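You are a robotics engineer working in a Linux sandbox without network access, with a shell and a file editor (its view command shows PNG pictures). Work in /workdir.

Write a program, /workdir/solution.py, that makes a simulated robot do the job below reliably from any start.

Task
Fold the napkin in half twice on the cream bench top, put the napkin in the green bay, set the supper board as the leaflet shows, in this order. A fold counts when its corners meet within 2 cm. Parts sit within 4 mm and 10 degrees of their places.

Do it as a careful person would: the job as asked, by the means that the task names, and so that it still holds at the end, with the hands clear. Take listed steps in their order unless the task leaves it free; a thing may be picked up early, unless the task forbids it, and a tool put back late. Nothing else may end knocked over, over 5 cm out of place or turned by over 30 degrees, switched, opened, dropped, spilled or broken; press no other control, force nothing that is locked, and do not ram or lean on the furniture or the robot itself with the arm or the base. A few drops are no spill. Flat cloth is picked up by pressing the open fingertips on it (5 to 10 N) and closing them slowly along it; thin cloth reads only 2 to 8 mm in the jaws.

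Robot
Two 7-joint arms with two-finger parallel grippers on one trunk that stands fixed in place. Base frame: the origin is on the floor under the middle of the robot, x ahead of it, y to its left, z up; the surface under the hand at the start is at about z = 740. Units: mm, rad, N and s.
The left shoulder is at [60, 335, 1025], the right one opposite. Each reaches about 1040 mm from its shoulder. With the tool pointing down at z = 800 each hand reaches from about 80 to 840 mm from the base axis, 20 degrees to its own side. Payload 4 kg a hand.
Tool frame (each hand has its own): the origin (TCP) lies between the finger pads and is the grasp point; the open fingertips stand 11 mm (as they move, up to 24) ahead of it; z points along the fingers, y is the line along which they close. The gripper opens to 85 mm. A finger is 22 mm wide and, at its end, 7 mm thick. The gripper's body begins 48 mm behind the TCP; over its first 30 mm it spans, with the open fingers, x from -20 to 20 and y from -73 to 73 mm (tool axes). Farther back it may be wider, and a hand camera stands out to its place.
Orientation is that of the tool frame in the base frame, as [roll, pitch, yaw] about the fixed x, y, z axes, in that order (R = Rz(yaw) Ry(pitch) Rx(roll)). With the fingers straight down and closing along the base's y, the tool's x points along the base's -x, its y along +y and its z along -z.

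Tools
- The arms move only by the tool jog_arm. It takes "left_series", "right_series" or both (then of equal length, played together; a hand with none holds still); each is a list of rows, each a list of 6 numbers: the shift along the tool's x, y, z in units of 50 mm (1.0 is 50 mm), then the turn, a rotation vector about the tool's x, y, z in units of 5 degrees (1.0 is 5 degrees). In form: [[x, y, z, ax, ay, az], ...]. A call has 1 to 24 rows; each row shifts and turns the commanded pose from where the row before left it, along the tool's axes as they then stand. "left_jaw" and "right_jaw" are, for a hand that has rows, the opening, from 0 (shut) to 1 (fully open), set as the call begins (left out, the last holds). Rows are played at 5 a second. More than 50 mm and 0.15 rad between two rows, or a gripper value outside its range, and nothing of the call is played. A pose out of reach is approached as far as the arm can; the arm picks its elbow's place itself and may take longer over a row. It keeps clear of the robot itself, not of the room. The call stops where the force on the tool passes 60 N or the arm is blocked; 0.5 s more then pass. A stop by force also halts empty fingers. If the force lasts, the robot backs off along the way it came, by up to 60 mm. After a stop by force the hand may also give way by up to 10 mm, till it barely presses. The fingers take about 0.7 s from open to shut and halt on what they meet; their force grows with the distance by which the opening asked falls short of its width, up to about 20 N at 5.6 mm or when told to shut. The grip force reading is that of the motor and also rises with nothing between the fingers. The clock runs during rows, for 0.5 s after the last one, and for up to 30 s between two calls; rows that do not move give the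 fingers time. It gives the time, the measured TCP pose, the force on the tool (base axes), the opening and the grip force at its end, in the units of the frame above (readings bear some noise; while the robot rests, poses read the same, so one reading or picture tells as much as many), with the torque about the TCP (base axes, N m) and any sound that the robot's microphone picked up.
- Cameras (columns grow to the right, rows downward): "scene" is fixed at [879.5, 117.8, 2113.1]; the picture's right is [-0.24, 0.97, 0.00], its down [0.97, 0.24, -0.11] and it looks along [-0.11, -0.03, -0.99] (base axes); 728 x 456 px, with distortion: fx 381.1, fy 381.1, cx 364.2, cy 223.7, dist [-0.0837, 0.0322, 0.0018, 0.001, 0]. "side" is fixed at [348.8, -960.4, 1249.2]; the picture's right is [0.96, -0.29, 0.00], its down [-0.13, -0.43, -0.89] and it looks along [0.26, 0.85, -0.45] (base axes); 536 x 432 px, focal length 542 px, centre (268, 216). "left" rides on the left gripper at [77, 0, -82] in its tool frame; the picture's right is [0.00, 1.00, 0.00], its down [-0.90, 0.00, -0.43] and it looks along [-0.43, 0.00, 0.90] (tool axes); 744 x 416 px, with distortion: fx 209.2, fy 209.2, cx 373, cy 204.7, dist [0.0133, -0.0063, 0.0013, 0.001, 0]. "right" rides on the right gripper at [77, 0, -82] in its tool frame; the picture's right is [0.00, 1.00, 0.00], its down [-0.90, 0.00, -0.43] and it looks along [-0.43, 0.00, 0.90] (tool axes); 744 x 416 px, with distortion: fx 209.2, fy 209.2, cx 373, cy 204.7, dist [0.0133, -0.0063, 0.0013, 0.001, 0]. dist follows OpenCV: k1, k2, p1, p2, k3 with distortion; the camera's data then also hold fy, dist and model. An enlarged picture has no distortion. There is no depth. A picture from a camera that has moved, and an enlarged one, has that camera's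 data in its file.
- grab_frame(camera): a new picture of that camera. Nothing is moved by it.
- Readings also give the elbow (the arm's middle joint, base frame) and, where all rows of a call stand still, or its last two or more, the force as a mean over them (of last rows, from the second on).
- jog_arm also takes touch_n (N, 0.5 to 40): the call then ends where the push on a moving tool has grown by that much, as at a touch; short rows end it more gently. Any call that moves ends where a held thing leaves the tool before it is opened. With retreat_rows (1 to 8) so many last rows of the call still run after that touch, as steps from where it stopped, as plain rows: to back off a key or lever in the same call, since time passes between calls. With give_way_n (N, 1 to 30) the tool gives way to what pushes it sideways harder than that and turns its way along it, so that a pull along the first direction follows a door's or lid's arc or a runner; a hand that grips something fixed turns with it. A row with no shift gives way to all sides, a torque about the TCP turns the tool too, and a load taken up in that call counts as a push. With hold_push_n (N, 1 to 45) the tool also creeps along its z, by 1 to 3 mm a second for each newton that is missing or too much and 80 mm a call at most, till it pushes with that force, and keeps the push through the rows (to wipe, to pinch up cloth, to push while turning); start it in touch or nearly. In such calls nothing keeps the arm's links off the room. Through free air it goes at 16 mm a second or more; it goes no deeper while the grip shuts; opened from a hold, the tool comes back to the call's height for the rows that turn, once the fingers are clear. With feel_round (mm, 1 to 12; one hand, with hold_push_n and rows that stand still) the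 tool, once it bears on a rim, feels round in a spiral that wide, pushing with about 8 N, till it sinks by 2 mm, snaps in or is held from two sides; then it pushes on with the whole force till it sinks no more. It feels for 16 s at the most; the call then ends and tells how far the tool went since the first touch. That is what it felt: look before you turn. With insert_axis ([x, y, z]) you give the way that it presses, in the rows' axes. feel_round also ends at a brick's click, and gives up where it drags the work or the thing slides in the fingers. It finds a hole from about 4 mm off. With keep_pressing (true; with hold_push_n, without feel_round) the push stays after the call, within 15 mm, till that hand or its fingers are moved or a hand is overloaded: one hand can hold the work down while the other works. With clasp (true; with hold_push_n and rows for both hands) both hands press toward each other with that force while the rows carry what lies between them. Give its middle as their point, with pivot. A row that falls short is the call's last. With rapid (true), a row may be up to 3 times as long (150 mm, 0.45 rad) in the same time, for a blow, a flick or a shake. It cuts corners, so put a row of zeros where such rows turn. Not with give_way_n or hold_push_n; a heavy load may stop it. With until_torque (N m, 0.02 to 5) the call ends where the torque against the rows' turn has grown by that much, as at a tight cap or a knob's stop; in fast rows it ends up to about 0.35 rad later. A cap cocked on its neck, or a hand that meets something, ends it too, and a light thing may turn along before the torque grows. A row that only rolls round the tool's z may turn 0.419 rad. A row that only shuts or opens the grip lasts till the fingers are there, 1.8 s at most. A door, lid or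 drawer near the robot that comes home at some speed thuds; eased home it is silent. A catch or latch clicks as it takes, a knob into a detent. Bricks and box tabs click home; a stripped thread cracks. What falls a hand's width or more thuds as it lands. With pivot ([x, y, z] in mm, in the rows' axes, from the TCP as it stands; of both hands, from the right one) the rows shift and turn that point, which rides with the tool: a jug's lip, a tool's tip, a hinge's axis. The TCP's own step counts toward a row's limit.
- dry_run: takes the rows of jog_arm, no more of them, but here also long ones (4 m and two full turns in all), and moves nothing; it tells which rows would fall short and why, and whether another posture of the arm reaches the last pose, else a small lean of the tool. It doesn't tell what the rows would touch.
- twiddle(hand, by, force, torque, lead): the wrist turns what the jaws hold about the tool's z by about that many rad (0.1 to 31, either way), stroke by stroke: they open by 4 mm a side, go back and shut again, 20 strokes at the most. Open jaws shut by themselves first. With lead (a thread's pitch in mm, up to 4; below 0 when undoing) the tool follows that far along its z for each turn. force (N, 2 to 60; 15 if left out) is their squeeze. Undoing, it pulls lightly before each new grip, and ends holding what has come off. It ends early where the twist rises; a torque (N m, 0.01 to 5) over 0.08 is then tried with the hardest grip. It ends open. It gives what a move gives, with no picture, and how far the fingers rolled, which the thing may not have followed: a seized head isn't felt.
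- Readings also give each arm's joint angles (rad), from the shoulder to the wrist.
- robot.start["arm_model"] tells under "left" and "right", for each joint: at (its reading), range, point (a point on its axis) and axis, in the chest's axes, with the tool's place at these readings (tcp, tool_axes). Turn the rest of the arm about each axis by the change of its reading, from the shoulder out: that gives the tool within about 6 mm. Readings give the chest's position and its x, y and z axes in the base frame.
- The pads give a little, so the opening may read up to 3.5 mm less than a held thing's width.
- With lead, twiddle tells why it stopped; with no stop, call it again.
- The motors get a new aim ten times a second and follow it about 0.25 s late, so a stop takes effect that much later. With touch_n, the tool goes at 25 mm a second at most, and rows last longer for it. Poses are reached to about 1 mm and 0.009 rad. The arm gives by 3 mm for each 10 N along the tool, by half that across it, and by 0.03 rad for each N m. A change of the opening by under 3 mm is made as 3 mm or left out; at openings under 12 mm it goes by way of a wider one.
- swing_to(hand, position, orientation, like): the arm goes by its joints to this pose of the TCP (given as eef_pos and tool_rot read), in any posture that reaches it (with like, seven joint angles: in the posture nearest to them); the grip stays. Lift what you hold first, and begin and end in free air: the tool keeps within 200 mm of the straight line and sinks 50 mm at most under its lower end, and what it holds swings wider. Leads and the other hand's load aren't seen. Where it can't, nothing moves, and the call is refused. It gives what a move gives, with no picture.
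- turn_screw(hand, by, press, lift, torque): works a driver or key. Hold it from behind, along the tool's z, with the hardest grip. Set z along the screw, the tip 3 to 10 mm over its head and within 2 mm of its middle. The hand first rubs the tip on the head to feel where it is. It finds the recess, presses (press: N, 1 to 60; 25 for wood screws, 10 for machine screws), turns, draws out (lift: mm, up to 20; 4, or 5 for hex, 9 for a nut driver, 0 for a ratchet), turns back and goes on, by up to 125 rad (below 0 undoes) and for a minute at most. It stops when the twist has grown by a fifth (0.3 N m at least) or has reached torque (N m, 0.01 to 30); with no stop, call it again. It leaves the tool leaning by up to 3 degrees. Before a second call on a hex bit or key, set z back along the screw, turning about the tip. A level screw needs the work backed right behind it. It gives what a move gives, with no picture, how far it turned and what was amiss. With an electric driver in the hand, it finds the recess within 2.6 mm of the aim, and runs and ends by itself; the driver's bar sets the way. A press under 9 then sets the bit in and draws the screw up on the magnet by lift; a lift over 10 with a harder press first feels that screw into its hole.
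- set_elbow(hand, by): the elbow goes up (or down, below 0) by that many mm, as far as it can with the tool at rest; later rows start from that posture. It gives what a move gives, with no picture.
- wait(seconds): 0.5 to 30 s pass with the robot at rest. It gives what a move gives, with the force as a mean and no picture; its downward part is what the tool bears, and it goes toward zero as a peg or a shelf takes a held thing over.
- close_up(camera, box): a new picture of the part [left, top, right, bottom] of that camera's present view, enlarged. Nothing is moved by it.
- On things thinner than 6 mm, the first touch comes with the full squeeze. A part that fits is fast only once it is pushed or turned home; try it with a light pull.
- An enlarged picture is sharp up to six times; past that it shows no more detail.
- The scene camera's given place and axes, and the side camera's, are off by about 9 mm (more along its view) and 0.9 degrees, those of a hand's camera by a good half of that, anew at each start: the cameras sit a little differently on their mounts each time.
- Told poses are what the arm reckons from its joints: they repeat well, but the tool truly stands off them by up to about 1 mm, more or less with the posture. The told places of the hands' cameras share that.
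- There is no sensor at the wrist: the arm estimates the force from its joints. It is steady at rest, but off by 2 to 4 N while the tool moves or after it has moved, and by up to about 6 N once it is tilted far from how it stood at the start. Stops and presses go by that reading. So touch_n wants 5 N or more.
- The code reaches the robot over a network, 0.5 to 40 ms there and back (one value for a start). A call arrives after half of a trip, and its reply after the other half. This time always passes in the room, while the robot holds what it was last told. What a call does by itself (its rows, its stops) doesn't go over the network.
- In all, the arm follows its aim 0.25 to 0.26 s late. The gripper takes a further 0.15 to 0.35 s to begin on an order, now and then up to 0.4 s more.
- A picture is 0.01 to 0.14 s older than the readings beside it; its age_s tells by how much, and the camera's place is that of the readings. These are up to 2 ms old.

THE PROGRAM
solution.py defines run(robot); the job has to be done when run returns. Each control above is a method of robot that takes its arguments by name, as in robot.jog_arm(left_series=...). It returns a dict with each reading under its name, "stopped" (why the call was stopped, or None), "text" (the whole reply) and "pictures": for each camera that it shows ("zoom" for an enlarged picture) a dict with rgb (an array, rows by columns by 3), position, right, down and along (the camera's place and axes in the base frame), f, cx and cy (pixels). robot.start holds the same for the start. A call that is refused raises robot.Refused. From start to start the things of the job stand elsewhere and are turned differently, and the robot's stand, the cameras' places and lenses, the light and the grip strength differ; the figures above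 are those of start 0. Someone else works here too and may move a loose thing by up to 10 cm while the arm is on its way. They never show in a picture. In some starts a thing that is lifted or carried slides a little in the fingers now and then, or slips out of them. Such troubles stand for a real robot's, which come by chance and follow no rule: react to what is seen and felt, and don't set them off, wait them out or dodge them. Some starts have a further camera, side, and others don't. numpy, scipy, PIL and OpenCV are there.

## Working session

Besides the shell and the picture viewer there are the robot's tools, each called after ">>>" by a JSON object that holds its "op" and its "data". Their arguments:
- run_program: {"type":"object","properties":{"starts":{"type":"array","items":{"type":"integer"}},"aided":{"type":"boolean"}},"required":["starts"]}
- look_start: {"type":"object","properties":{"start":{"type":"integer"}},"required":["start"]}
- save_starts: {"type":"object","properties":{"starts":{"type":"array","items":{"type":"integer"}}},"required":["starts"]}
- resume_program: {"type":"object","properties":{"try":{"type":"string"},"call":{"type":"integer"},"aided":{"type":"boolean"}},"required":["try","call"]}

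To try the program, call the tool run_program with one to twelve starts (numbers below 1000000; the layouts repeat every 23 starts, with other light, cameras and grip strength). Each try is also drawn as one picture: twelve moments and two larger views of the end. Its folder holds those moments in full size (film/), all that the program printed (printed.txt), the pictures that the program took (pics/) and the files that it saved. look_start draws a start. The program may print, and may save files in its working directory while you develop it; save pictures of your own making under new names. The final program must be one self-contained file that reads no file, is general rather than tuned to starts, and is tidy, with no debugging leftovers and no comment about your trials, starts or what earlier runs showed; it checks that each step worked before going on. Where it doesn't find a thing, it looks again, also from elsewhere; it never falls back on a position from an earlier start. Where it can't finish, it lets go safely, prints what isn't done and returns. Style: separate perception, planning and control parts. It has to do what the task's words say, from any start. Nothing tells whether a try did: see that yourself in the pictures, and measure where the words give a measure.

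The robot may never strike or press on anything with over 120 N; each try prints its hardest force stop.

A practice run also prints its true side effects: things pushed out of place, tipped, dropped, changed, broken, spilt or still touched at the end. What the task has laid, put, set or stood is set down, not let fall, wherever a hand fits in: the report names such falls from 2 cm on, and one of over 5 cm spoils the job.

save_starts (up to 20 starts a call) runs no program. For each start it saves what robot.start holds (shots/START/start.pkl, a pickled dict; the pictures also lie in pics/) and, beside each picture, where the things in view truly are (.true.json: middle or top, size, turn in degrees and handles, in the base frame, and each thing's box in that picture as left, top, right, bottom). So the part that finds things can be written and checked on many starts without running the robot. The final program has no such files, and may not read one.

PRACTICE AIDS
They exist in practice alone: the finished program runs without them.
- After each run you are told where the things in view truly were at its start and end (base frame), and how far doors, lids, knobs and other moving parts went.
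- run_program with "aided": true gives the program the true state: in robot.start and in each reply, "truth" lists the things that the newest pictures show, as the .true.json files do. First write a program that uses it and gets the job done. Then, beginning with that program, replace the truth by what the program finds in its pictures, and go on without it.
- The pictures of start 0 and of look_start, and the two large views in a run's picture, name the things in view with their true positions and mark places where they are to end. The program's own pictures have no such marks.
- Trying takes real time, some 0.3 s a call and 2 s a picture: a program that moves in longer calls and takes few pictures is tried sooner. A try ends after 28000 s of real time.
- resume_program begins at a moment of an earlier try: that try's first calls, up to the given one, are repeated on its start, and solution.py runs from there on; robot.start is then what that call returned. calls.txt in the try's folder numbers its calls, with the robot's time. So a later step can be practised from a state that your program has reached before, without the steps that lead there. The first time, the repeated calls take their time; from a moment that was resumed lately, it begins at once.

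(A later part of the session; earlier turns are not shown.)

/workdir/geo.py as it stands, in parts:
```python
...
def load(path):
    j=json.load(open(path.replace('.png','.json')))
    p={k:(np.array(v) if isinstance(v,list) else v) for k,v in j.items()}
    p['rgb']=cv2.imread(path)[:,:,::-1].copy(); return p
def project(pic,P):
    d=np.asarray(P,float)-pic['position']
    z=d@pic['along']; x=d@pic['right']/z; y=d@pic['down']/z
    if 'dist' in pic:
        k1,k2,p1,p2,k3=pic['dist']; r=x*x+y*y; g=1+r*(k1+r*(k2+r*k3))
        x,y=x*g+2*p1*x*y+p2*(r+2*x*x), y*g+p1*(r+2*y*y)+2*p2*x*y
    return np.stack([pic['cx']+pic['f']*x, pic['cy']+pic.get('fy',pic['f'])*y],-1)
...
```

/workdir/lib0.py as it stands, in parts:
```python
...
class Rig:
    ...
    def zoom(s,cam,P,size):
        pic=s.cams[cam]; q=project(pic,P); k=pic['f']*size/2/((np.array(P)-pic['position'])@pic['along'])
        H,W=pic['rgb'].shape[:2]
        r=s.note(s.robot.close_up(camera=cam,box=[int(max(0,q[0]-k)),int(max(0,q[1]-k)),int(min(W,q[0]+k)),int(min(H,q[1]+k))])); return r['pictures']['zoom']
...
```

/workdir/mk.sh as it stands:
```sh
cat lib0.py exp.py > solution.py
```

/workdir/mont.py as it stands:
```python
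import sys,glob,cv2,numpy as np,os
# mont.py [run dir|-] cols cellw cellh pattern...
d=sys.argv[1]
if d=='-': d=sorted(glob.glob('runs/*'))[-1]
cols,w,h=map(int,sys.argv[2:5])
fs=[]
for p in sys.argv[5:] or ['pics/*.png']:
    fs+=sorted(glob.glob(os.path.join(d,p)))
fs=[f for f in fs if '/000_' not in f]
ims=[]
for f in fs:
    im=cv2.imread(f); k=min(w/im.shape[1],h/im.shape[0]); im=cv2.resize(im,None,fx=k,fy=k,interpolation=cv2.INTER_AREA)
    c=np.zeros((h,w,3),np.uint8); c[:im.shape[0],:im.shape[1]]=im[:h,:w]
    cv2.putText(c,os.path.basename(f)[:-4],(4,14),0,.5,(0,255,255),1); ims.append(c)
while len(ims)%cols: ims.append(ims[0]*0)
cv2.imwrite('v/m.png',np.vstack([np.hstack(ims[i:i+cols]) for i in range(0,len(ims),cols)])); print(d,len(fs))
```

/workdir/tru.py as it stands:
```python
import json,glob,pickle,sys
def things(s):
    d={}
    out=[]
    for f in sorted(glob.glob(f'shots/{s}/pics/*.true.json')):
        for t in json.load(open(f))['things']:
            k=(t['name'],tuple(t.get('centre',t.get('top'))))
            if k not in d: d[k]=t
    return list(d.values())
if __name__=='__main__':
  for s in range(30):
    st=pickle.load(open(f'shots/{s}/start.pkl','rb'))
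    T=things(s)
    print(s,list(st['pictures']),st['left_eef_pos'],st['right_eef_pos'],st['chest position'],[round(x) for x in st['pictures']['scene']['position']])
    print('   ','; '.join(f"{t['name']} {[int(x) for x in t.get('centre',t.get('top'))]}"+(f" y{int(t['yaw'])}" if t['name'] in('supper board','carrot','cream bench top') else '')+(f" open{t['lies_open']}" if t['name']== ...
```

>>> {"op": "run_program", "data": {"starts": [0,1,5,10,15,7], "aided": true}}

```text
start 0: the program crashed; ended at 6 s after 3 calls; force stops 0; side effects: none; picture: runs/030_start0/film.png
truly, at the start (base frame, mm): napkin middle [689.0, 391.0, 754.0], its own corners [[719.0, 417.0, 740.0], [767.0, 352.0, 741.0], [667.0, 270.0, 744.0], [620.0, 516.0, 741.0]], 35% lying open; cream bench top top [840.0, 130.0, 740.0], turned -90.0 degrees; green bay top [730.0, 60.0, 752.0], turned -90.0 degrees; milk bottle middle [681.0, -400.0, 786.0], turned -165.0 degrees; candle holder middle [556.0, 103.0, 757.0], turned 154.0 degrees; clementine middle [570.0, 15.0, 760.0], turned -110.0 degrees; mince pie middle [563.0, -109.0, 751.0], turned -1.0 degrees; mince pie middle [565.0, -211.0, 751.0], turned -168.0 degrees; candle middle [641.0, -319.0, 766.0], turned 61.0 degrees; candle ring middle [579.0, 197.0, 744.0], turned -71.0 degrees; carrot middle [768.0, -303.0, 749.0], turned 20.0 degrees; candle rest middle [555.0, -290.0, 748.0], turned -90.0 degrees; supper board middle [730.0, -40.0, 753.0], turned -90.0 degrees
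truly, at the end (base frame, mm): napkin middle [689.0, 391.0, 754.0], its own corners [[719.0, 417.0, 740.0], [767.0, 352.0, 741.0], [667.0, 270.0, 744.0], [620.0, 516.0, 741.0]], 35% lying open; cream bench top top [840.0, 130.0, 740.0], turned -90.0 degrees; green bay top [730.0, 60.0, 752.0], turned -90.0 degrees; milk bottle middle [681.0, -400.0, 786.0], turned -165.0 degrees; candle holder middle [556.0, 103.0, 757.0], turned 154.0 degrees; clementine middle [570.0, 15.0, 760.0], turned -110.0 degrees; mince pie middle [563.0, -109.0, 751.0], turned -1.0 degrees; mince pie middle [565.0, -211.0, 751.0], turned -168.0 degrees; candle middle [641.0, -319.0, 766.0], turned 61.0 degrees; candle ring middle [579.0, 197.0, 744.0], turned -71.0 degrees; carrot middle [768.0, -303.0, 749.0], turned 20.0 degrees; supper board middle [730.0, -40.0, 753.0], turned -90.0 degrees; leaflet middle [1025.0, -108.0, 873.0], turned -98.0 degrees; candle rest middle [555.0, -290.0, 748.0], turned -90.0 degrees
Traceback (most recent call last):
  File "solution.py", line 315, in run
    view(bd,400,a+np.pi,.44,box)
    ~~~~^^^^^^^^^^^^^^^^^^^^^^^^
  File "solution.py", line 310, in view
    r=g.note(robot.close_up(camera=h,box=box)); LOG.append(dict(p=r[h+'_eef_pos'],r=r[h+'_tool_rot'],w=r[h+'_width'],h=h,truth=r['truth'])); return r
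                                                                  ~^^^^^^^^^^^^^^
KeyError: 'right_eef_pos'

start 1: the program crashed; ended at 6 s after 3 calls; force stops 0; side effects: none; picture: runs/030_start1/film.png
truly, at the start (base frame, mm): napkin middle [280.0, 704.0, 754.0], its own corners [[283.0, 758.0, 741.0], [367.0, 730.0, 750.0], [384.0, 621.0, 742.0], [143.0, 700.0, 741.0]], 36% lying open; cream bench top top [573.0, 615.0, 740.0], turned -45.0 degrees; green bay top [545.0, 488.0, 752.0], turned -45.0 degrees; milk bottle middle [797.0, 117.0, 786.0], turned 117.0 degrees; candle holder middle [438.0, 373.0, 757.0], turned 46.0 degrees; clementine middle [485.0, 300.0, 760.0], turned -23.0 degrees; mince pie middle [543.0, 239.0, 751.0], turned -53.0 degrees; mince pie middle [587.0, 159.0, 751.0], turned 54.0 degrees; candle middle [658.0, 185.0, 766.0], turned 51.0 degrees; candle ring middle [358.0, 395.0, 744.0], turned 169.0 degrees; carrot middle [764.0, 202.0, 749.0], turned 40.0 degrees; supper board middle [615.0, 417.0, 753.0], turned -45.0 degrees; candle rest middle [668.0, 117.0, 748.0], turned -45.0 degrees
truly, at the end (base frame, mm): napkin middle [280.0, 704.0, 754.0], its own corners [[283.0, 758.0, 741.0], [367.0, 730.0, 750.0], [384.0, 621.0, 742.0], [143.0, 700.0, 741.0]], 36% lying open; cream bench top top [573.0, 615.0, 740.0], turned -45.0 degrees; green bay top [545.0, 488.0, 752.0], turned -45.0 degrees; milk bottle middle [797.0, 117.0, 786.0], turned 117.0 degrees; candle holder middle [438.0, 373.0, 757.0], turned 46.0 degrees; clementine middle [485.0, 300.0, 760.0], turned -23.0 degrees; mince pie middle [543.0, 239.0, 751.0], turned -53.0 degrees; mince pie middle [587.0, 159.0, 751.0],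 turned 54.0 degrees; candle middle [658.0, 185.0, 766.0], turned 51.0 degrees; candle ring middle [358.0, 395.0, 744.0], turned 169.0 degrees; carrot middle [764.0, 202.0, 749.0], turned 40.0 degrees; supper board middle [615.0, 417.0, 753.0], turned -45.0 degrees; leaflet middle [821.0, 586.0, 873.0], turned -53.0 degrees; candle rest middle [668.0, 117.0, 748.0], turned -45.0 degrees
Traceback (most recent call last):
  File "solution.py", line 315, in run
    view(bd,400,a+np.pi,.44,box)
    ~~~~^^^^^^^^^^^^^^^^^^^^^^^^
  File "solution.py", line 310, in view
    r=g.note(robot.close_up(camera=h,box=box)); LOG.append(dict(p=r[h+'_eef_pos'],r=r[h+'_tool_rot'],w=r[h+'_width'],h=h,truth=r['truth'])); return r
                                                                  ~^^^^^^^^^^^^^^
KeyError: 'left_eef_pos'

start 5: the program crashed; ended at 5 s after 3 calls; force stops 0; side effects: none; picture: runs/030_start5/film.png
truly, at the start (base frame, mm): napkin middle [753.0, -354.0, 755.0], its own corners [[804.0, -353.0, 741.0], [780.0, -435.0, 741.0], [687.0, -448.0, 741.0], [738.0, -213.0, 742.0]], 36% lying open; cream bench top top [651.0, -608.0, 740.0], turned -135.0 degrees; green bay top [523.0, -580.0, 752.0], turned -135.0 degrees; milk bottle middle [167.0, -833.0, 786.0], turned 16.0 degrees; candle holder middle [401.0, -449.0, 757.0], turned -133.0 degrees; clementine middle [351.0, -497.0, 760.0], turned -149.0 degrees; mince pie middle [269.0, -593.0, 751.0], turned -19.0 degrees; mince pie middle [109.0, -776.0, 751.0], turned 119.0 degrees; candle middle [243.0, -671.0, 766.0], turned 54.0 degrees; candle ring middle [484.0, -370.0, 744.0], turned 135.0 degrees; carrot middle [304.0, -891.0, 749.0], turned -49.0 degrees; candle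 rest middle [152.0, -704.0, 748.0], turned -135.0 degrees
truly, at the end (base frame, mm): napkin middle [753.0, -354.0, 755.0], its own corners [[804.0, -353.0, 741.0], [780.0, -435.0, 741.0], [687.0, -448.0, 741.0], [738.0, -213.0, 742.0]], 36% lying open; cream bench top top [651.0, -608.0, 740.0], turned -135.0 degrees; green bay top [523.0, -580.0, 752.0], turned -135.0 degrees; milk bottle middle [167.0, -833.0, 786.0], turned 16.0 degrees; candle holder middle [401.0, -449.0, 757.0], turned -133.0 degrees; clementine middle [351.0, -497.0, 760.0], turned -149.0 degrees; mince pie middle [269.0, -593.0, 751.0], turned -19.0 degrees; mince pie middle [109.0, -776.0, 751.0], turned 119.0 degrees; candle middle [243.0, -671.0, 766.0], turned 54.0 degrees; candle ring middle [484.0, -370.0, 744.0], turned 135.0 degrees; carrot middle [304.0, -891.0, 749.0], turned -49.0 degrees; supper board middle [453.0, -651.0, 753.0], turned -135.0 degrees; leaflet middle [584.0, -907.0, 873.0], turned -142.0 degrees; candle rest middle [152.0, -704.0, 748.0], turned -135.0 degrees
Traceback (most recent call last):
  File "solution.py", line 315, in run
    view(bd,400,a+np.pi,.44,box)
    ~~~~^^^^^^^^^^^^^^^^^^^^^^^^
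  File "solution.py", line 310, in view
    r=g.note(robot.close_up(camera=h,box=box)); LOG.append(dict(p=r[h+'_eef_pos'],r=r[h+'_tool_rot'],w=r[h+'_width'],h=h,truth=r['truth'])); return r
                                                                  ~^^^^^^^^^^^^^^
KeyError: 'right_eef_pos'

start 10: the program crashed; ended at 5 s after 3 calls; force stops 0; side effects: none; picture: runs/030_start10/film.png
truly, at the start (base frame, mm): napkin middle [674.0, 239.0, 755.0], its own corners [[711.0, 274.0, 741.0], [757.0, 208.0, 752.0], [683.0, 139.0, 741.0], [564.0, 319.0, 741.0]], 35% lying open; cream bench top top [840.0, 30.0, 740.0], turned -90.0 degrees; green bay top [762.0, -252.0, 752.0], turned 93.0 degrees; milk bottle middle [644.0, -483.0, 786.0], turned -134.0 degrees; candle holder middle [562.0, -15.0, 757.0], turned -120.0 degrees; clementine middle [575.0, -113.0, 760.0], turned -84.0 degrees; mince pie middle [586.0, -213.0, 751.0], turned -72.0 degrees; mince pie middle [574.0, -307.0, 751.0], turned -66.0 degrees; candle middle [839.0, -455.0, 766.0], turned 6.0 degrees; candle ring middle [534.0, 66.0, 744.0], turned 114.0 degrees; carrot middle [667.0, -416.0, 749.0], turned -1.0 degrees; candle rest middle [555.0, -390.0, 748.0], turned -90.0 degrees
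truly, at the end (base frame, mm): napkin middle [674.0, 239.0, 755.0], its own corners [[711.0, 274.0, 741.0], [757.0, 208.0, 752.0], [683.0, 139.0, 741.0], [564.0, 319.0, 741.0]], 35% lying open; cream bench top top [840.0, 30.0, 740.0], turned -90.0 degrees; green bay top [762.0, -252.0, 752.0], turned 93.0 degrees; milk bottle middle [644.0, -483.0, 786.0], turned -134.0 degrees; candle holder middle [562.0, -15.0, 757.0], turned -120.0 degrees; clementine middle [575.0, -113.0, 760.0], turned -84.0 degrees; mince pie middle [586.0, -213.0, 751.0], turned -72.0 degrees; mince pie middle [574.0, -307.0, 751.0], turned -66.0 degrees; candle middle [839.0, -455.0, 766.0], turned 6.0 degrees; candle ring middle [534.0, 66.0, 744.0], turned 114.0 degrees; carrot middle [667.0, -416.0, 749.0], turned -1.0 degrees; supper board middle [756.0, -152.0, 753.0], turned 93.0 degrees; leaflet middle [1036.0, -187.0, 873.0], turned -92.0 degrees; candle rest middle [555.0, -390.0, 748.0], turned -90.0 degrees
Traceback (most recent call last):
  File "solution.py", line 315, in run
    view(bd,400,a+np.pi,.44,box)
    ~~~~^^^^^^^^^^^^^^^^^^^^^^^^
  File "solution.py", line 310, in view
    r=g.note(robot.close_up(camera=h,box=box)); LOG.append(dict(p=r[h+'_eef_pos'],r=r[h+'_tool_rot'],w=r[h+'_width'],h=h,truth=r['truth'])); return r
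                                                                  ~^^^^^^^^^^^^^^
KeyError: 'right_eef_pos'

start 15: the program crashed; ended at 5 s after 3 calls; force stops 0; side effects: none; picture: runs/030_start15/film.png
truly, at the start (base frame, mm): napkin middle [678.0, 380.0, 755.0], its own corners [[689.0, 426.0, 741.0], [766.0, 390.0, 741.0], [739.0, 265.0, 741.0], [550.0, 437.0, 741.0]], 35% lying open; cream bench top top [840.0, 130.0, 740.0], turned -90.0 degrees; green bay top [739.0, -119.0, 752.0], turned 85.0 degrees; milk bottle middle [865.0, -383.0, 786.0], turned -39.0 degrees; candle holder middle [581.0, 87.0, 757.0], turned -80.0 degrees; clementine middle [540.0, -89.0, 760.0], turned -168.0 degrees; mince pie middle [696.0, -371.0, 751.0], turned 137.0 degrees; mince pie middle [575.0, -176.0, 751.0], turned -79.0 degrees; candle middle [511.0, -29.0, 766.0], turned -147.0 degrees; candle ring middle [562.0, 232.0, 744.0], turned -71.0 degrees; carrot middle [727.0, -264.0, 749.0], turned 0.0 degrees; candle rest middle [555.0, -290.0, 748.0], turned -90.0 degrees; supper board middle [748.0, -19.0, 753.0], turned 85.0 degrees
truly, at the end (base frame, mm): napkin middle [678.0, 380.0, 755.0], its own corners [[689.0, 426.0, 741.0], [766.0, 390.0, 741.0], [739.0, 265.0, 741.0], [550.0, 437.0, 741.0]], 35% lying open; cream bench top top [840.0, 130.0, 740.0], turned -90.0 degrees; green bay top [739.0, -119.0, 752.0], turned 85.0 degrees; milk bottle middle [865.0, -383.0, 786.0], turned -39.0 degrees; candle holder middle [581.0, 87.0, 757.0], turned -80.0 degrees; clementine middle [540.0, -89.0, 760.0], turned -168.0 degrees; mince pie middle [696.0, -371.0, 751.0], turned 137.0 degrees; mince pie middle [575.0, -176.0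, 751.0], turned -79.0 degrees; candle middle [511.0, -29.0, 766.0], turned -147.0 degrees; candle ring middle [562.0, 232.0, 744.0], turned -71.0 degrees; carrot middle [727.0, -264.0, 749.0], turned 0.0 degrees; supper board middle [748.0, -19.0, 753.0], turned 85.0 degrees; leaflet middle [991.0, -79.0, 873.0], turned -89.0 degrees; candle rest middle [555.0, -290.0, 748.0], turned -90.0 degrees
Traceback (most recent call last):
  File "solution.py", line 315, in run
    view(bd,400,a+np.pi,.44,box)
    ~~~~^^^^^^^^^^^^^^^^^^^^^^^^
  File "solution.py", line 310, in view
    r=g.note(robot.close_up(camera=h,box=box)); LOG.append(dict(p=r[h+'_eef_pos'],r=r[h+'_tool_rot'],w=r[h+'_width'],h=h,truth=r['truth'])); return r
                                                                  ~^^^^^^^^^^^^^^
KeyError: 'right_eef_pos'

start 7: the program crashed; ended at 6 s after 3 calls; force stops 0; side effects: none; picture: runs/030_start7/film.png
truly, at the start (base frame, mm): napkin middle [649.0, 192.0, 755.0], its own corners [[659.0, 237.0, 741.0], [735.0, 202.0, 746.0], [721.0, 75.0, 745.0], [511.0, 228.0, 741.0]], 37% lying open; cream bench top top [840.0, -70.0, 740.0], turned -90.0 degrees; green bay top [730.0, -140.0, 752.0], turned -90.0 degrees; milk bottle middle [568.0, -401.0, 786.0], turned -45.0 degrees; candle holder middle [524.0, -99.0, 757.0], turned -80.0 degrees; clementine middle [558.0, -193.0, 760.0], turned 37.0 degrees; mince pie middle [568.0, -293.0, 751.0], turned -105.0 degrees; mince pie middle [590.0, -588.0, 751.0], turned 111.0 degrees; candle middle [855.0, -500.0, 766.0], turned 33.0 degrees; candle ring middle [570.0, -35.0, 744.0], turned -85.0 degrees; carrot middle [712.0, -516.0, 749.0], turned -10.0 degrees; candle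 rest middle [555.0, -490.0, 748.0], turned -90.0 degrees; supper board middle [730.0, -240.0, 753.0], turned -90.0 degrees
truly, at the end (base frame, mm): napkin middle [649.0, 192.0, 755.0], its own corners [[659.0, 237.0, 741.0], [735.0, 202.0, 746.0], [721.0, 75.0, 745.0], [511.0, 228.0, 741.0]], 37% lying open; cream bench top top [840.0, -70.0, 740.0], turned -90.0 degrees; green bay top [730.0, -140.0, 752.0], turned -90.0 degrees; milk bottle middle [568.0, -401.0, 786.0], turned -45.0 degrees; candle holder middle [524.0, -99.0, 757.0], turned -80.0 degrees; clementine middle [558.0, -193.0, 760.0], turned 37.0 degrees; mince pie middle [568.0, -293.0, 751.0], turned -105.0 degrees; mince pie middle [590.0, -588.0, 751.0], turned 111.0 degrees; candle middle [855.0, -500.0, 766.0], turned 33.0 degrees; candle ring middle [570.0, -35.0, 744.0], turned -85.0 degrees; carrot middle [712.0, -516.0, 749.0], turned -10.0 degrees; supper board middle [730.0, -240.0, 753.0], turned -90.0 degrees; leaflet middle [1026.0, -203.0, 873.0], turned -89.0 degrees; candle rest middle [555.0, -490.0, 748.0], turned -90.0 degrees
Traceback (most recent call last):
  File "solution.py", line 315, in run
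    view(bd,400,a+np.pi,.44,box)
    ~~~~^^^^^^^^^^^^^^^^^^^^^^^^
  File "solution.py", line 310, in view
    r=g.note(robot.close_up(camera=h,box=box)); LOG.append(dict(p=r[h+'_eef_pos'],r=r[h+'_tool_rot'],w=r[h+'_width'],h=h,truth=r['truth'])); return r
                                                                  ~^^^^^^^^^^^^^^
KeyError: 'right_eef_pos'
```

```bash
cd /workdir; sed -i "s/LOG.append(dict(p=r\[h+'_eef_pos'\],r=r\[h+'_tool_rot'\],w=r\[h+'_width'\],h=h,truth=r\['truth'\]))/LOG.append(dict(p=g.r[h+'_eef_pos'],r=g.r[h+'_tool_rot'],w=g.r[h+'_width'],h=h,truth=r.get('truth')))/" exp.py; grep -n LOG.append exp.py; sh mk.sh; python3 -m py_compile solution.py
```

```text
11:        r=g.note(robot.close_up(camera=h,box=box)); LOG.append(dict(p=g.r[h+'_eef_pos'],r=g.r[h+'_tool_rot'],w=g.r[h+'_width'],h=h,truth=r.get('truth'))); return r
```

>>> {"op": "run_program", "data": {"starts": [0,1,15,7], "aided": true}}

```text
start 0: the program ran to its end; ended at 53 s after 43 calls; force stops 0; side effects: none; picture: runs/031_start0/film.png
truly, at the start (base frame, mm): napkin middle [689.0, 391.0, 754.0], its own corners [[719.0, 417.0, 740.0], [767.0, 352.0, 741.0], [667.0, 270.0, 744.0], [620.0, 516.0, 741.0]], 35% lying open; cream bench top top [840.0, 130.0, 740.0], turned -90.0 degrees; green bay top [730.0, 60.0, 752.0], turned -90.0 degrees; milk bottle middle [681.0, -400.0, 786.0], turned -165.0 degrees; candle holder middle [556.0, 103.0, 757.0], turned 154.0 degrees; clementine middle [570.0, 15.0, 760.0], turned -110.0 degrees; mince pie middle [563.0, -109.0, 751.0], turned -1.0 degrees; mince pie middle [565.0, -211.0, 751.0], turned -168.0 degrees; candle middle [641.0, -319.0, 766.0], turned 61.0 degrees; candle ring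 middle [579.0, 197.0, 744.0], turned -71.0 degrees; carrot middle [768.0, -303.0, 749.0], turned 20.0 degrees; candle rest middle [555.0, -290.0, 748.0], turned -90.0 degrees; supper board middle [730.0, -40.0, 753.0], turned -90.0 degrees
truly, at the end (base frame, mm): napkin middle [689.0, 391.0, 754.0], its own corners [[719.0, 417.0, 740.0], [767.0, 352.0, 741.0], [667.0, 270.0, 744.0], [620.0, 516.0, 741.0]], 35% lying open; cream bench top top [840.0, 130.0, 740.0], turned -90.0 degrees; green bay top [730.0, 60.0, 752.0], turned -90.0 degrees; milk bottle middle [681.0, -400.0, 786.0], turned -165.0 degrees; candle holder middle [556.0, 103.0, 757.0], turned 154.0 degrees; clementine middle [570.0, 15.0, 760.0], turned -110.0 degrees; mince pie middle [563.0, -109.0, 751.0], turned -1.0 degrees; mince pie middle [565.0, -211.0, 751.0], turned -168.0 degrees; candle middle [641.0, -319.0, 766.0], turned 61.0 degrees; candle ring middle [579.0, 197.0, 744.0], turned -71.0 degrees; carrot middle [768.0, -303.0, 749.0], turned 20.0 degrees; candle rest middle [555.0, -290.0, 748.0], turned -90.0 degrees; supper board middle [730.0, -40.0, 753.0], turned -90.0 degrees; leaflet middle [1025.0, -108.0, 873.0], turned -98.0 degrees
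  GO short 20.34440148079807 [-0.6, 0.64, -1.16, 2.57, 2.16, 0.74, 1.04] [-0.637, 0.96, -1.504, 2.532, 1.934, 1.108, 1.306] None

start 1: the program ran to its end; ended at 22 s after 18 calls; force stops 0; side effects: none; picture: runs/031_start1/film.png
truly, at the start (base frame, mm): napkin middle [280.0, 704.0, 754.0], its own corners [[283.0, 758.0, 741.0], [367.0, 730.0, 750.0], [384.0, 621.0, 742.0], [143.0, 700.0, 741.0]], 36% lying open; cream bench top top [573.0, 615.0, 740.0], turned -45.0 degrees; green bay top [545.0, 488.0, 752.0], turned -45.0 degrees; milk bottle middle [797.0, 117.0, 786.0], turned 117.0 degrees; candle holder middle [438.0, 373.0, 757.0], turned 46.0 degrees; clementine middle [485.0, 300.0, 760.0], turned -23.0 degrees; mince pie middle [543.0, 239.0, 751.0], turned -53.0 degrees; mince pie middle [587.0, 159.0, 751.0], turned 54.0 degrees; candle middle [658.0, 185.0, 766.0], turned 51.0 degrees; candle ring middle [358.0, 395.0, 744.0], turned 169.0 degrees; carrot middle [764.0, 202.0, 749.0], turned 40.0 degrees; supper board middle [615.0, 417.0, 753.0], turned -45.0 degrees; candle rest middle [668.0, 117.0, 748.0], turned -45.0 degrees
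truly, at the end (base frame, mm): napkin middle [280.0, 704.0, 754.0], its own corners [[283.0, 758.0, 741.0], [367.0, 730.0, 750.0], [384.0, 621.0, 742.0], [143.0, 700.0, 741.0]], 36% lying open; cream bench top top [573.0, 615.0, 740.0], turned -45.0 degrees; green bay top [545.0, 488.0, 752.0], turned -45.0 degrees; milk bottle middle [797.0, 117.0, 786.0], turned 117.0 degrees; candle holder middle [438.0, 373.0, 757.0], turned 46.0 degrees; clementine middle [485.0, 300.0, 760.0], turned -23.0 degrees; mince pie middle [543.0, 239.0, 751.0], turned -53.0 degrees; mince pie middle [587.0, 159.0, 751.0], turned 54.0 degrees; candle middle [658.0, 185.0, 766.0], turned 51.0 degrees; candle ring middle [358.0, 395.0, 744.0], turned 169.0 degrees; carrot middle [764.0, 202.0, 749.0], turned 40.0 degrees; supper board middle [615.0, 417.0, 753.0], turned -45.0 degrees; candle rest middle [668.0, 117.0, 748.0], turned -45.0 degrees; leaflet middle [821.0, 586.0, 873.0], turned -53.0 degrees

start 15: the program ran to its end; ended at 23 s after 18 calls; force stops 0; side effects: none; picture: runs/031_start15/film.png
truly, at the start (base frame, mm): napkin middle [678.0, 380.0, 755.0], its own corners [[689.0, 426.0, 741.0], [766.0, 390.0, 741.0], [739.0, 265.0, 741.0], [550.0, 437.0, 741.0]], 35% lying open; cream bench top top [840.0, 130.0, 740.0], turned -90.0 degrees; green bay top [739.0, -119.0, 752.0], turned 85.0 degrees; milk bottle middle [865.0, -383.0, 786.0], turned -39.0 degrees; candle holder middle [581.0, 87.0, 757.0], turned -80.0 degrees; clementine middle [540.0, -89.0, 760.0], turned -168.0 degrees; mince pie middle [696.0, -371.0, 751.0], turned 137.0 degrees; mince pie middle [575.0, -176.0, 751.0], turned -79.0 degrees; candle middle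 [511.0, -29.0, 766.0], turned -147.0 degrees; candle ring middle [562.0, 232.0, 744.0], turned -71.0 degrees; carrot middle [727.0, -264.0, 749.0], turned 0.0 degrees; candle rest middle [555.0, -290.0, 748.0], turned -90.0 degrees; supper board middle [748.0, -19.0, 753.0], turned 85.0 degrees
truly, at the end (base frame, mm): napkin middle [678.0, 380.0, 755.0], its own corners [[689.0, 426.0, 741.0], [766.0, 390.0, 741.0], [739.0, 265.0, 741.0], [550.0, 437.0, 741.0]], 35% lying open; cream bench top top [840.0, 130.0, 740.0], turned -90.0 degrees; green bay top [739.0, -119.0, 752.0], turned 85.0 degrees; milk bottle middle [865.0, -383.0, 786.0], turned -39.0 degrees; candle holder middle [581.0, 87.0, 757.0], turned -80.0 degrees; clementine middle [540.0, -89.0, 760.0], turned -168.0 degrees; mince pie middle [696.0, -371.0, 751.0], turned 137.0 degrees; mince pie middle [575.0, -176.0, 751.0], turned -79.0 degrees; candle middle [511.0, -29.0, 766.0], turned -147.0 degrees; candle ring middle [562.0, 232.0, 744.0], turned -71.0 degrees; carrot middle [727.0, -264.0, 749.0], turned 0.0 degrees; supper board middle [748.0, -19.0, 753.0], turned 85.0 degrees; leaflet middle [991.0, -79.0, 873.0], turned -89.0 degrees; candle rest middle [555.0, -290.0, 748.0], turned -90.0 degrees

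start 7: the program ran to its end; ended at 23 s after 18 calls; force stops 0; side effects: none; picture: runs/031_start7/film.png
truly, at the start (base frame, mm): napkin middle [649.0, 192.0, 755.0], its own corners [[659.0, 237.0, 741.0], [735.0, 202.0, 746.0], [721.0, 75.0, 745.0], [511.0, 228.0, 741.0]], 37% lying open; cream bench top top [840.0, -70.0, 740.0], turned -90.0 degrees; green bay top [730.0, -140.0, 752.0], turned -90.0 degrees; milk bottle middle [568.0, -401.0, 786.0], turned -45.0 degrees; candle holder middle [524.0, -99.0, 757.0], turned -80.0 degrees; clementine middle [558.0, -193.0, 760.0], turned 37.0 degrees; mince pie middle [568.0, -293.0, 751.0], turned -105.0 degrees; mince pie middle [590.0, -588.0, 751.0], turned 111.0 degrees; candle middle [855.0, -500.0, 766.0], turned 33.0 degrees; candle ring middle [570.0, -35.0, 744.0], turned -85.0 degrees; carrot middle [712.0, -516.0, 749.0], turned -10.0 degrees; candle rest middle [555.0, -490.0, 748.0], turned -90.0 degrees; supper board middle [730.0, -240.0, 753.0], turned -90.0 degrees
truly, at the end (base frame, mm): napkin middle [649.0, 192.0, 755.0], its own corners [[659.0, 237.0, 741.0], [735.0, 202.0, 746.0], [721.0, 75.0, 745.0], [511.0, 228.0, 741.0]], 37% lying open; cream bench top top [840.0, -70.0, 740.0], turned -90.0 degrees; green bay top [730.0, -140.0, 752.0], turned -90.0 degrees; milk bottle middle [568.0, -401.0, 786.0], turned -45.0 degrees; candle holder middle [524.0, -99.0, 757.0], turned -80.0 degrees; clementine middle [558.0, -193.0, 760.0], turned 37.0 degrees; mince pie middle [568.0, -293.0, 751.0], turned -105.0 degrees; mince pie middle [590.0, -588.0, 751.0], turned 111.0 degrees; candle middle [855.0, -500.0, 766.0], turned 33.0 degrees; candle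 ring middle [570.0, -35.0, 744.0], turned -85.0 degrees; carrot middle [712.0, -516.0, 749.0], turned -10.0 degrees; supper board middle [730.0, -240.0, 753.0], turned -90.0 degrees; candle rest middle [555.0, -490.0, 748.0], turned -90.0 degrees; leaflet middle [1026.0, -203.0, 873.0], turned -89.0 degrees
```

```bash
cd /workdir; ls runs/031_start0/pics/*zoom.png | tr '\n' ' '; cat > t2.py <<'EOF'
from geo import *
import glob
L=json.load(open('runs/031_start0/log.json')); fs=sorted(glob.glob('runs/031_start0/pics/*zoom.png'))
ims=[]
for f,l in list(zip(fs,L))[6:]:
    p=load(f)
    # part nearest the picture centre
    T=[t for t in l['truth'] if 'foot_top_z' in t and t['name']!='supper board']
    t=min(T,key=lambda t:np.linalg.norm(project(p,t['centre'])-[372,208])); c=np.array(t['centre']); print(t['name'],c,p['along'])
    u=p['right'].copy(); u[2]=0; u/=np.linalg.norm(u)
    res=.2 if t['name']!='milk bottle' else .25
    a=(np.arange(380)-190)*res; z=(420-np.arange(440))*res
    P=np.array([c[0],c[1],740])+a[None,:,None]*u+z[:,None,None]*np.array([0,0,1.])
    q=project(p,P).astype(np.float32); im=cv2.remap(p['rgb'],q[...,0],q[...,1],cv2.INTER_CUBIC)[:,:,::-1].copy()
    for k in range(0,110,5):
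        y=int(420-k/res); cv2.line(im,(0,y),(10 if k%10 else 380,y),(255,0,0),1) if k%10 or 1 else 0; cv2.putText(im,str(k),(12,y),0,.35,(0,0,255))
    for k in range(-30,31,10): x=int(190+k/res); cv2.line(im,(x,425),(x,440),(0,0,255),1)
    ims.append(im)
cv2.imwrite('v/m.png',np.vstack([np.hstack(ims[:4]),np.hstack(ims[4:8])]))
EOF
python3 t2.py
```

```text
runs/031_start0/pics/004_zoom.png runs/031_start0/pics/007_zoom.png runs/031_start0/pics/011_zoom.png runs/031_start0/pics/015_zoom.png runs/031_start0/pics/018_zoom.png runs/031_start0/pics/022_zoom.png runs/031_start0/pics/027_zoom.png runs/031_start0/pics/031_zoom.png runs/031_start0/pics/034_zoom.png runs/031_start0/pics/038_zoom.png runs/031_start0/pics/041_zoom.png runs/031_start0/pics/045_zoom.png runs/031_start0/pics/048_zoom.png runs/031_start0/pics/052_zoom.png milk bottle [ 681. -400.  786.] [ 0.8702 -0.0893 -0.4845]
candle holder [556. 103. 757.] [ 0.6585  0.5755 -0.485 ]
clementine [570.  15. 760.] [ 0.7203  0.4955 -0.4854]
mince pie [ 563. -109.  751.] [ 0.795   0.3616 -0.487 ]
mince pie [ 565. -211.  751.] [ 0.8356  0.2474 -0.4904]
candle [ 641. -319.  766.] [ 0.8713  0.0232 -0.4903]
candle ring [579. 197. 744.] [ 0.6168  0.6182 -0.4873]
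carrot [ 768. -303.  749.] [ 0.8723  0.0441 -0.487 ]
```

View /workdir/v/m.png

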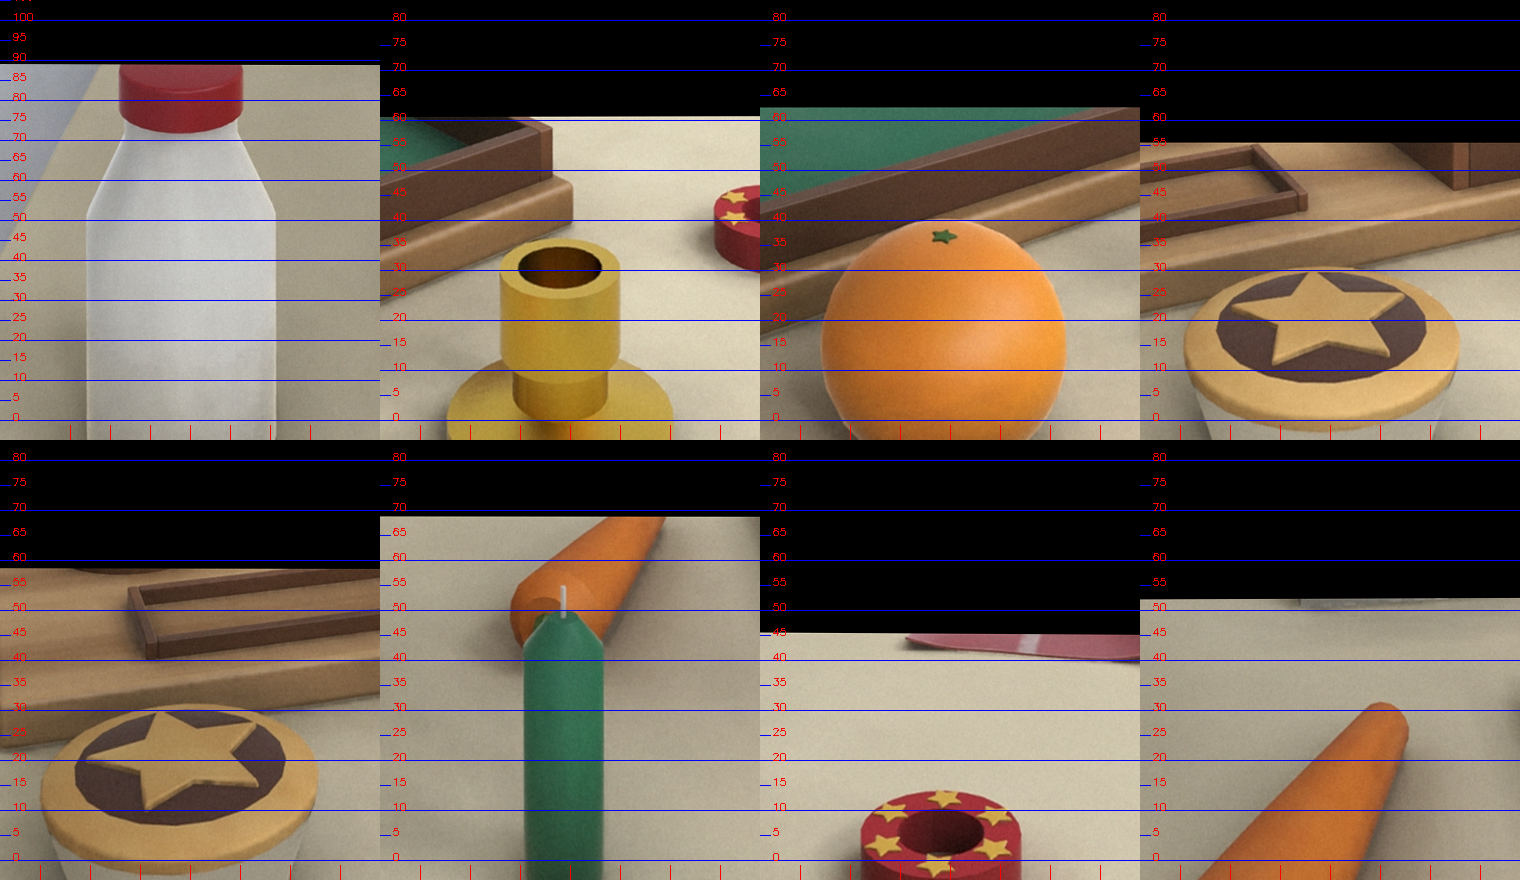

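```bash
cd /workdir; python3 - <<'EOF'
import cv2,numpy as np
fs=['027','031','034','038','045','048','052']
ims=[cv2.imread(f'runs/031_start0/pics/{f}_zoom.png')[:,172:572] for f in fs]
ims.append(cv2.imread('runs/029_start0/pics/041_zoom.png')[:,172:572])
cv2.imwrite('v/m.png',np.vstack([np.hstack(ims[:4]),np.hstack(ims[4:8])]))
EOF
python3 mont.py runs/031_start0 3 500 281 'pics/00[4-9]_zoom.png' 'pics/01*_zoom.png' 'pics/022_zoom.png' >/dev/null; cp v/m.png v/n.png; python3 - <<'EOF'
import cv2,numpy as np
fs=['027','031','034','038','045','048','052']
ims=[cv2.imread(f'/workdir/runs/031_start0/pics/{f}_zoom.png')[:,185:560] for f in fs]
ims.append(cv2.imread('/workdir/runs/029_start0/pics/041_zoom.png')[:,185:560])
cv2.imwrite('/workdir/v/m.png',np.vstack([np.hstack(ims[:4]),np.hstack(ims[4:8]),cv2.imread('/workdir/v/n.png')]))
EOF
```

```text
(no output)
```

View /workdir/v/m.png

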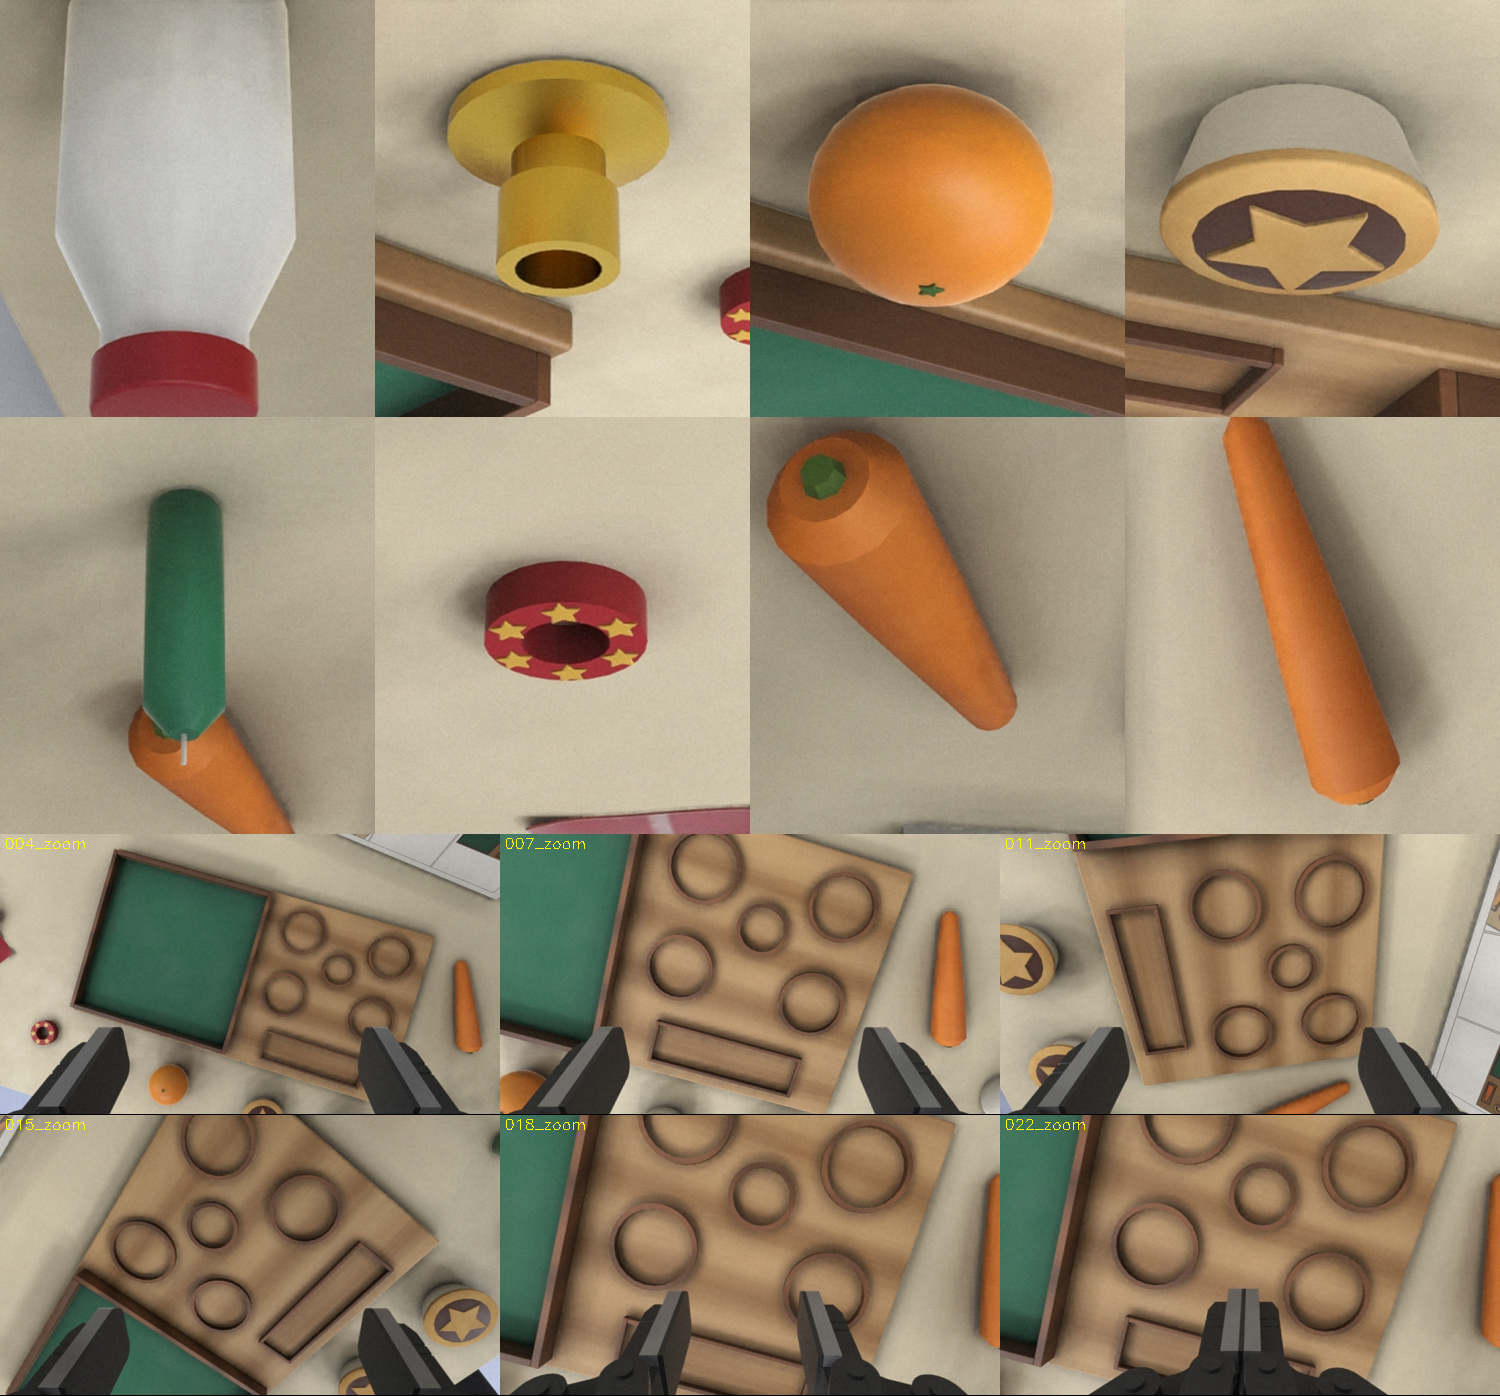

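```bash
cd /workdir
cat > t3.py <<'EOF'
from geo import *
from tru import things
import collections
S=collections.defaultdict(list)
def samp(p,P,k=1):
    d=np.array(P)-p['position']
    if d@p['along']<50: return None
    q=np.round(project(p,P)).astype(int); H,W=p['rgb'].shape[:2]
    if not(k<=q[0]<W-k and k<=q[1]<H-k): return None
    return np.median(p['rgb'][q[1]-k:q[1]+k+1,q[0]-k:q[0]+k+1].reshape(-1,3),0)+1.
lc=lambda c:np.array([np.log(c[0]/c[1]),np.log(c[1]/c[2]),np.log(c.mean())])
for s in range(30):
    T=things(s); b=[t for t in T if t['name']=='cream bench top'][0]; a=np.radians(b['yaw']+90); R=np.array([[np.cos(a),-np.sin(a),0],[np.sin(a),np.cos(a),0],[0,0,1]])
    for cam in('scene','left','right'):
        p=load(f'shots/{s}/pics/000_{cam}.png')
        bs=[samp(p,np.array(b['top'])+R@[x,y,0],2) for x in range(-320,330,40) for y in list(range(-560,-400,40))+list(range(100,570,40))]; bs=[x for x in bs if x is not None]
        if len(bs)<10: continue
        bl=np.median([lc(x) for x in bs],0); S['bench_'+cam[0]].append(bl)
        if cam=='scene': continue
        vis=[t['name'] for t in json.load(open(f'shots/{s}/pics/000_{cam}.true.json'))['things']]
        for t in T:
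            if t['name'] in('clementine','carrot','candle','green bay','candle holder') and t['name'] in vis:
                c=samp(p,t.get('centre',t.get('top')),2)
                if c is not None: S[t['name']].append(lc(c)-bl); S[t['name']+' raw'].append(lc(c))
for k,v in S.items():
    v=np.array(v); print(k,len(v),*[np.percentile(v[:,i],[10,50,90]).round(2) for i in range(3)], v.min(0).round(2) if 'bench' in k else '', v.max(0).round(2) if 'bench' in k else '')
EOF
python3 t3.py
```

```text
bench_s 30 [0.04 0.08 0.13] [0.1  0.14 0.18] [4.97 5.05 5.22] [0.02 0.04 4.89] [0.15 0.21 5.28]
bench_l 30 [0.05 0.09 0.13] [0.11 0.13 0.18] [4.93 5.07 5.17] [-0.02  0.03  4.53] [0.16 0.2  5.2 ]
green bay 59 [-0.67 -0.61  0.  ] [-0.17  0.08  0.11] [-1.27 -0.83 -0.42]  
green bay raw 59 [-0.61 -0.52  0.1 ] [-0.02  0.19  0.26] [3.8  4.23 4.45]  
candle holder 59 [0.18 0.22 0.32] [0.76 0.98 1.99] [-1.04 -0.55 -0.34]  
candle holder raw 59 [0.23 0.31 0.39] [0.88 1.12 2.1 ] [3.98 4.53 4.72]  
clementine 59 [0.39 0.44 0.48] [0.53 0.7  0.81] [-0.37 -0.24 -0.1 ]  
clementine raw 59 [0.43 0.53 0.6 ] [0.65 0.82 0.94] [4.64 4.83 4.97]  
candle 57 [-0.76 -0.66 -0.04] [0.02 0.17 0.22] [-1.05 -0.75 -0.13]  
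candle raw 57 [-0.69 -0.55  0.03] [0.13 0.29 0.36] [4.01 4.28 4.7 ]  
carrot 57 [-0.01  0.51  0.56] [-0.12  0.58  0.71] [-1.09 -0.49 -0.28]  
carrot raw 57 [0.09 0.58 0.67] [-0.    0.7   0.85] [3.94 4.54 4.81]  
bench_r 30 [0.04 0.08 0.13] [0.04 0.12 0.17] [4.13 5.04 5.17] [ 0.02 -0.06  3.78] [0.15 0.22 5.34]
```

```bash
cd /workdir; mkdir -p src; cat > t4.py <<'EOF'
from geo import *
p=load('runs/031_start0/pics/018_zoom.png'); im=p['rgb'].astype(np.float32)+4; im=cv2.GaussianBlur(im,(0,0),.8)
L=np.log(im); f=[L.mean(2),L[...,0]-L[...,1],L[...,1]-L[...,2]]
out=[p['rgb'][:,:,::-1]]+[cv2.cvtColor(np.clip((x-lo)/(hi-lo)*255,0,255).astype(np.uint8),8) for x,(lo,hi) in zip(f,((3.5,5.3),(0,.6),(0,.5)))]
cv2.imwrite('v/m.png',np.vstack([np.hstack(out[:2]),np.hstack(out[2:])]))
EOF
python3 t4.py
```

```text
(no output)
```

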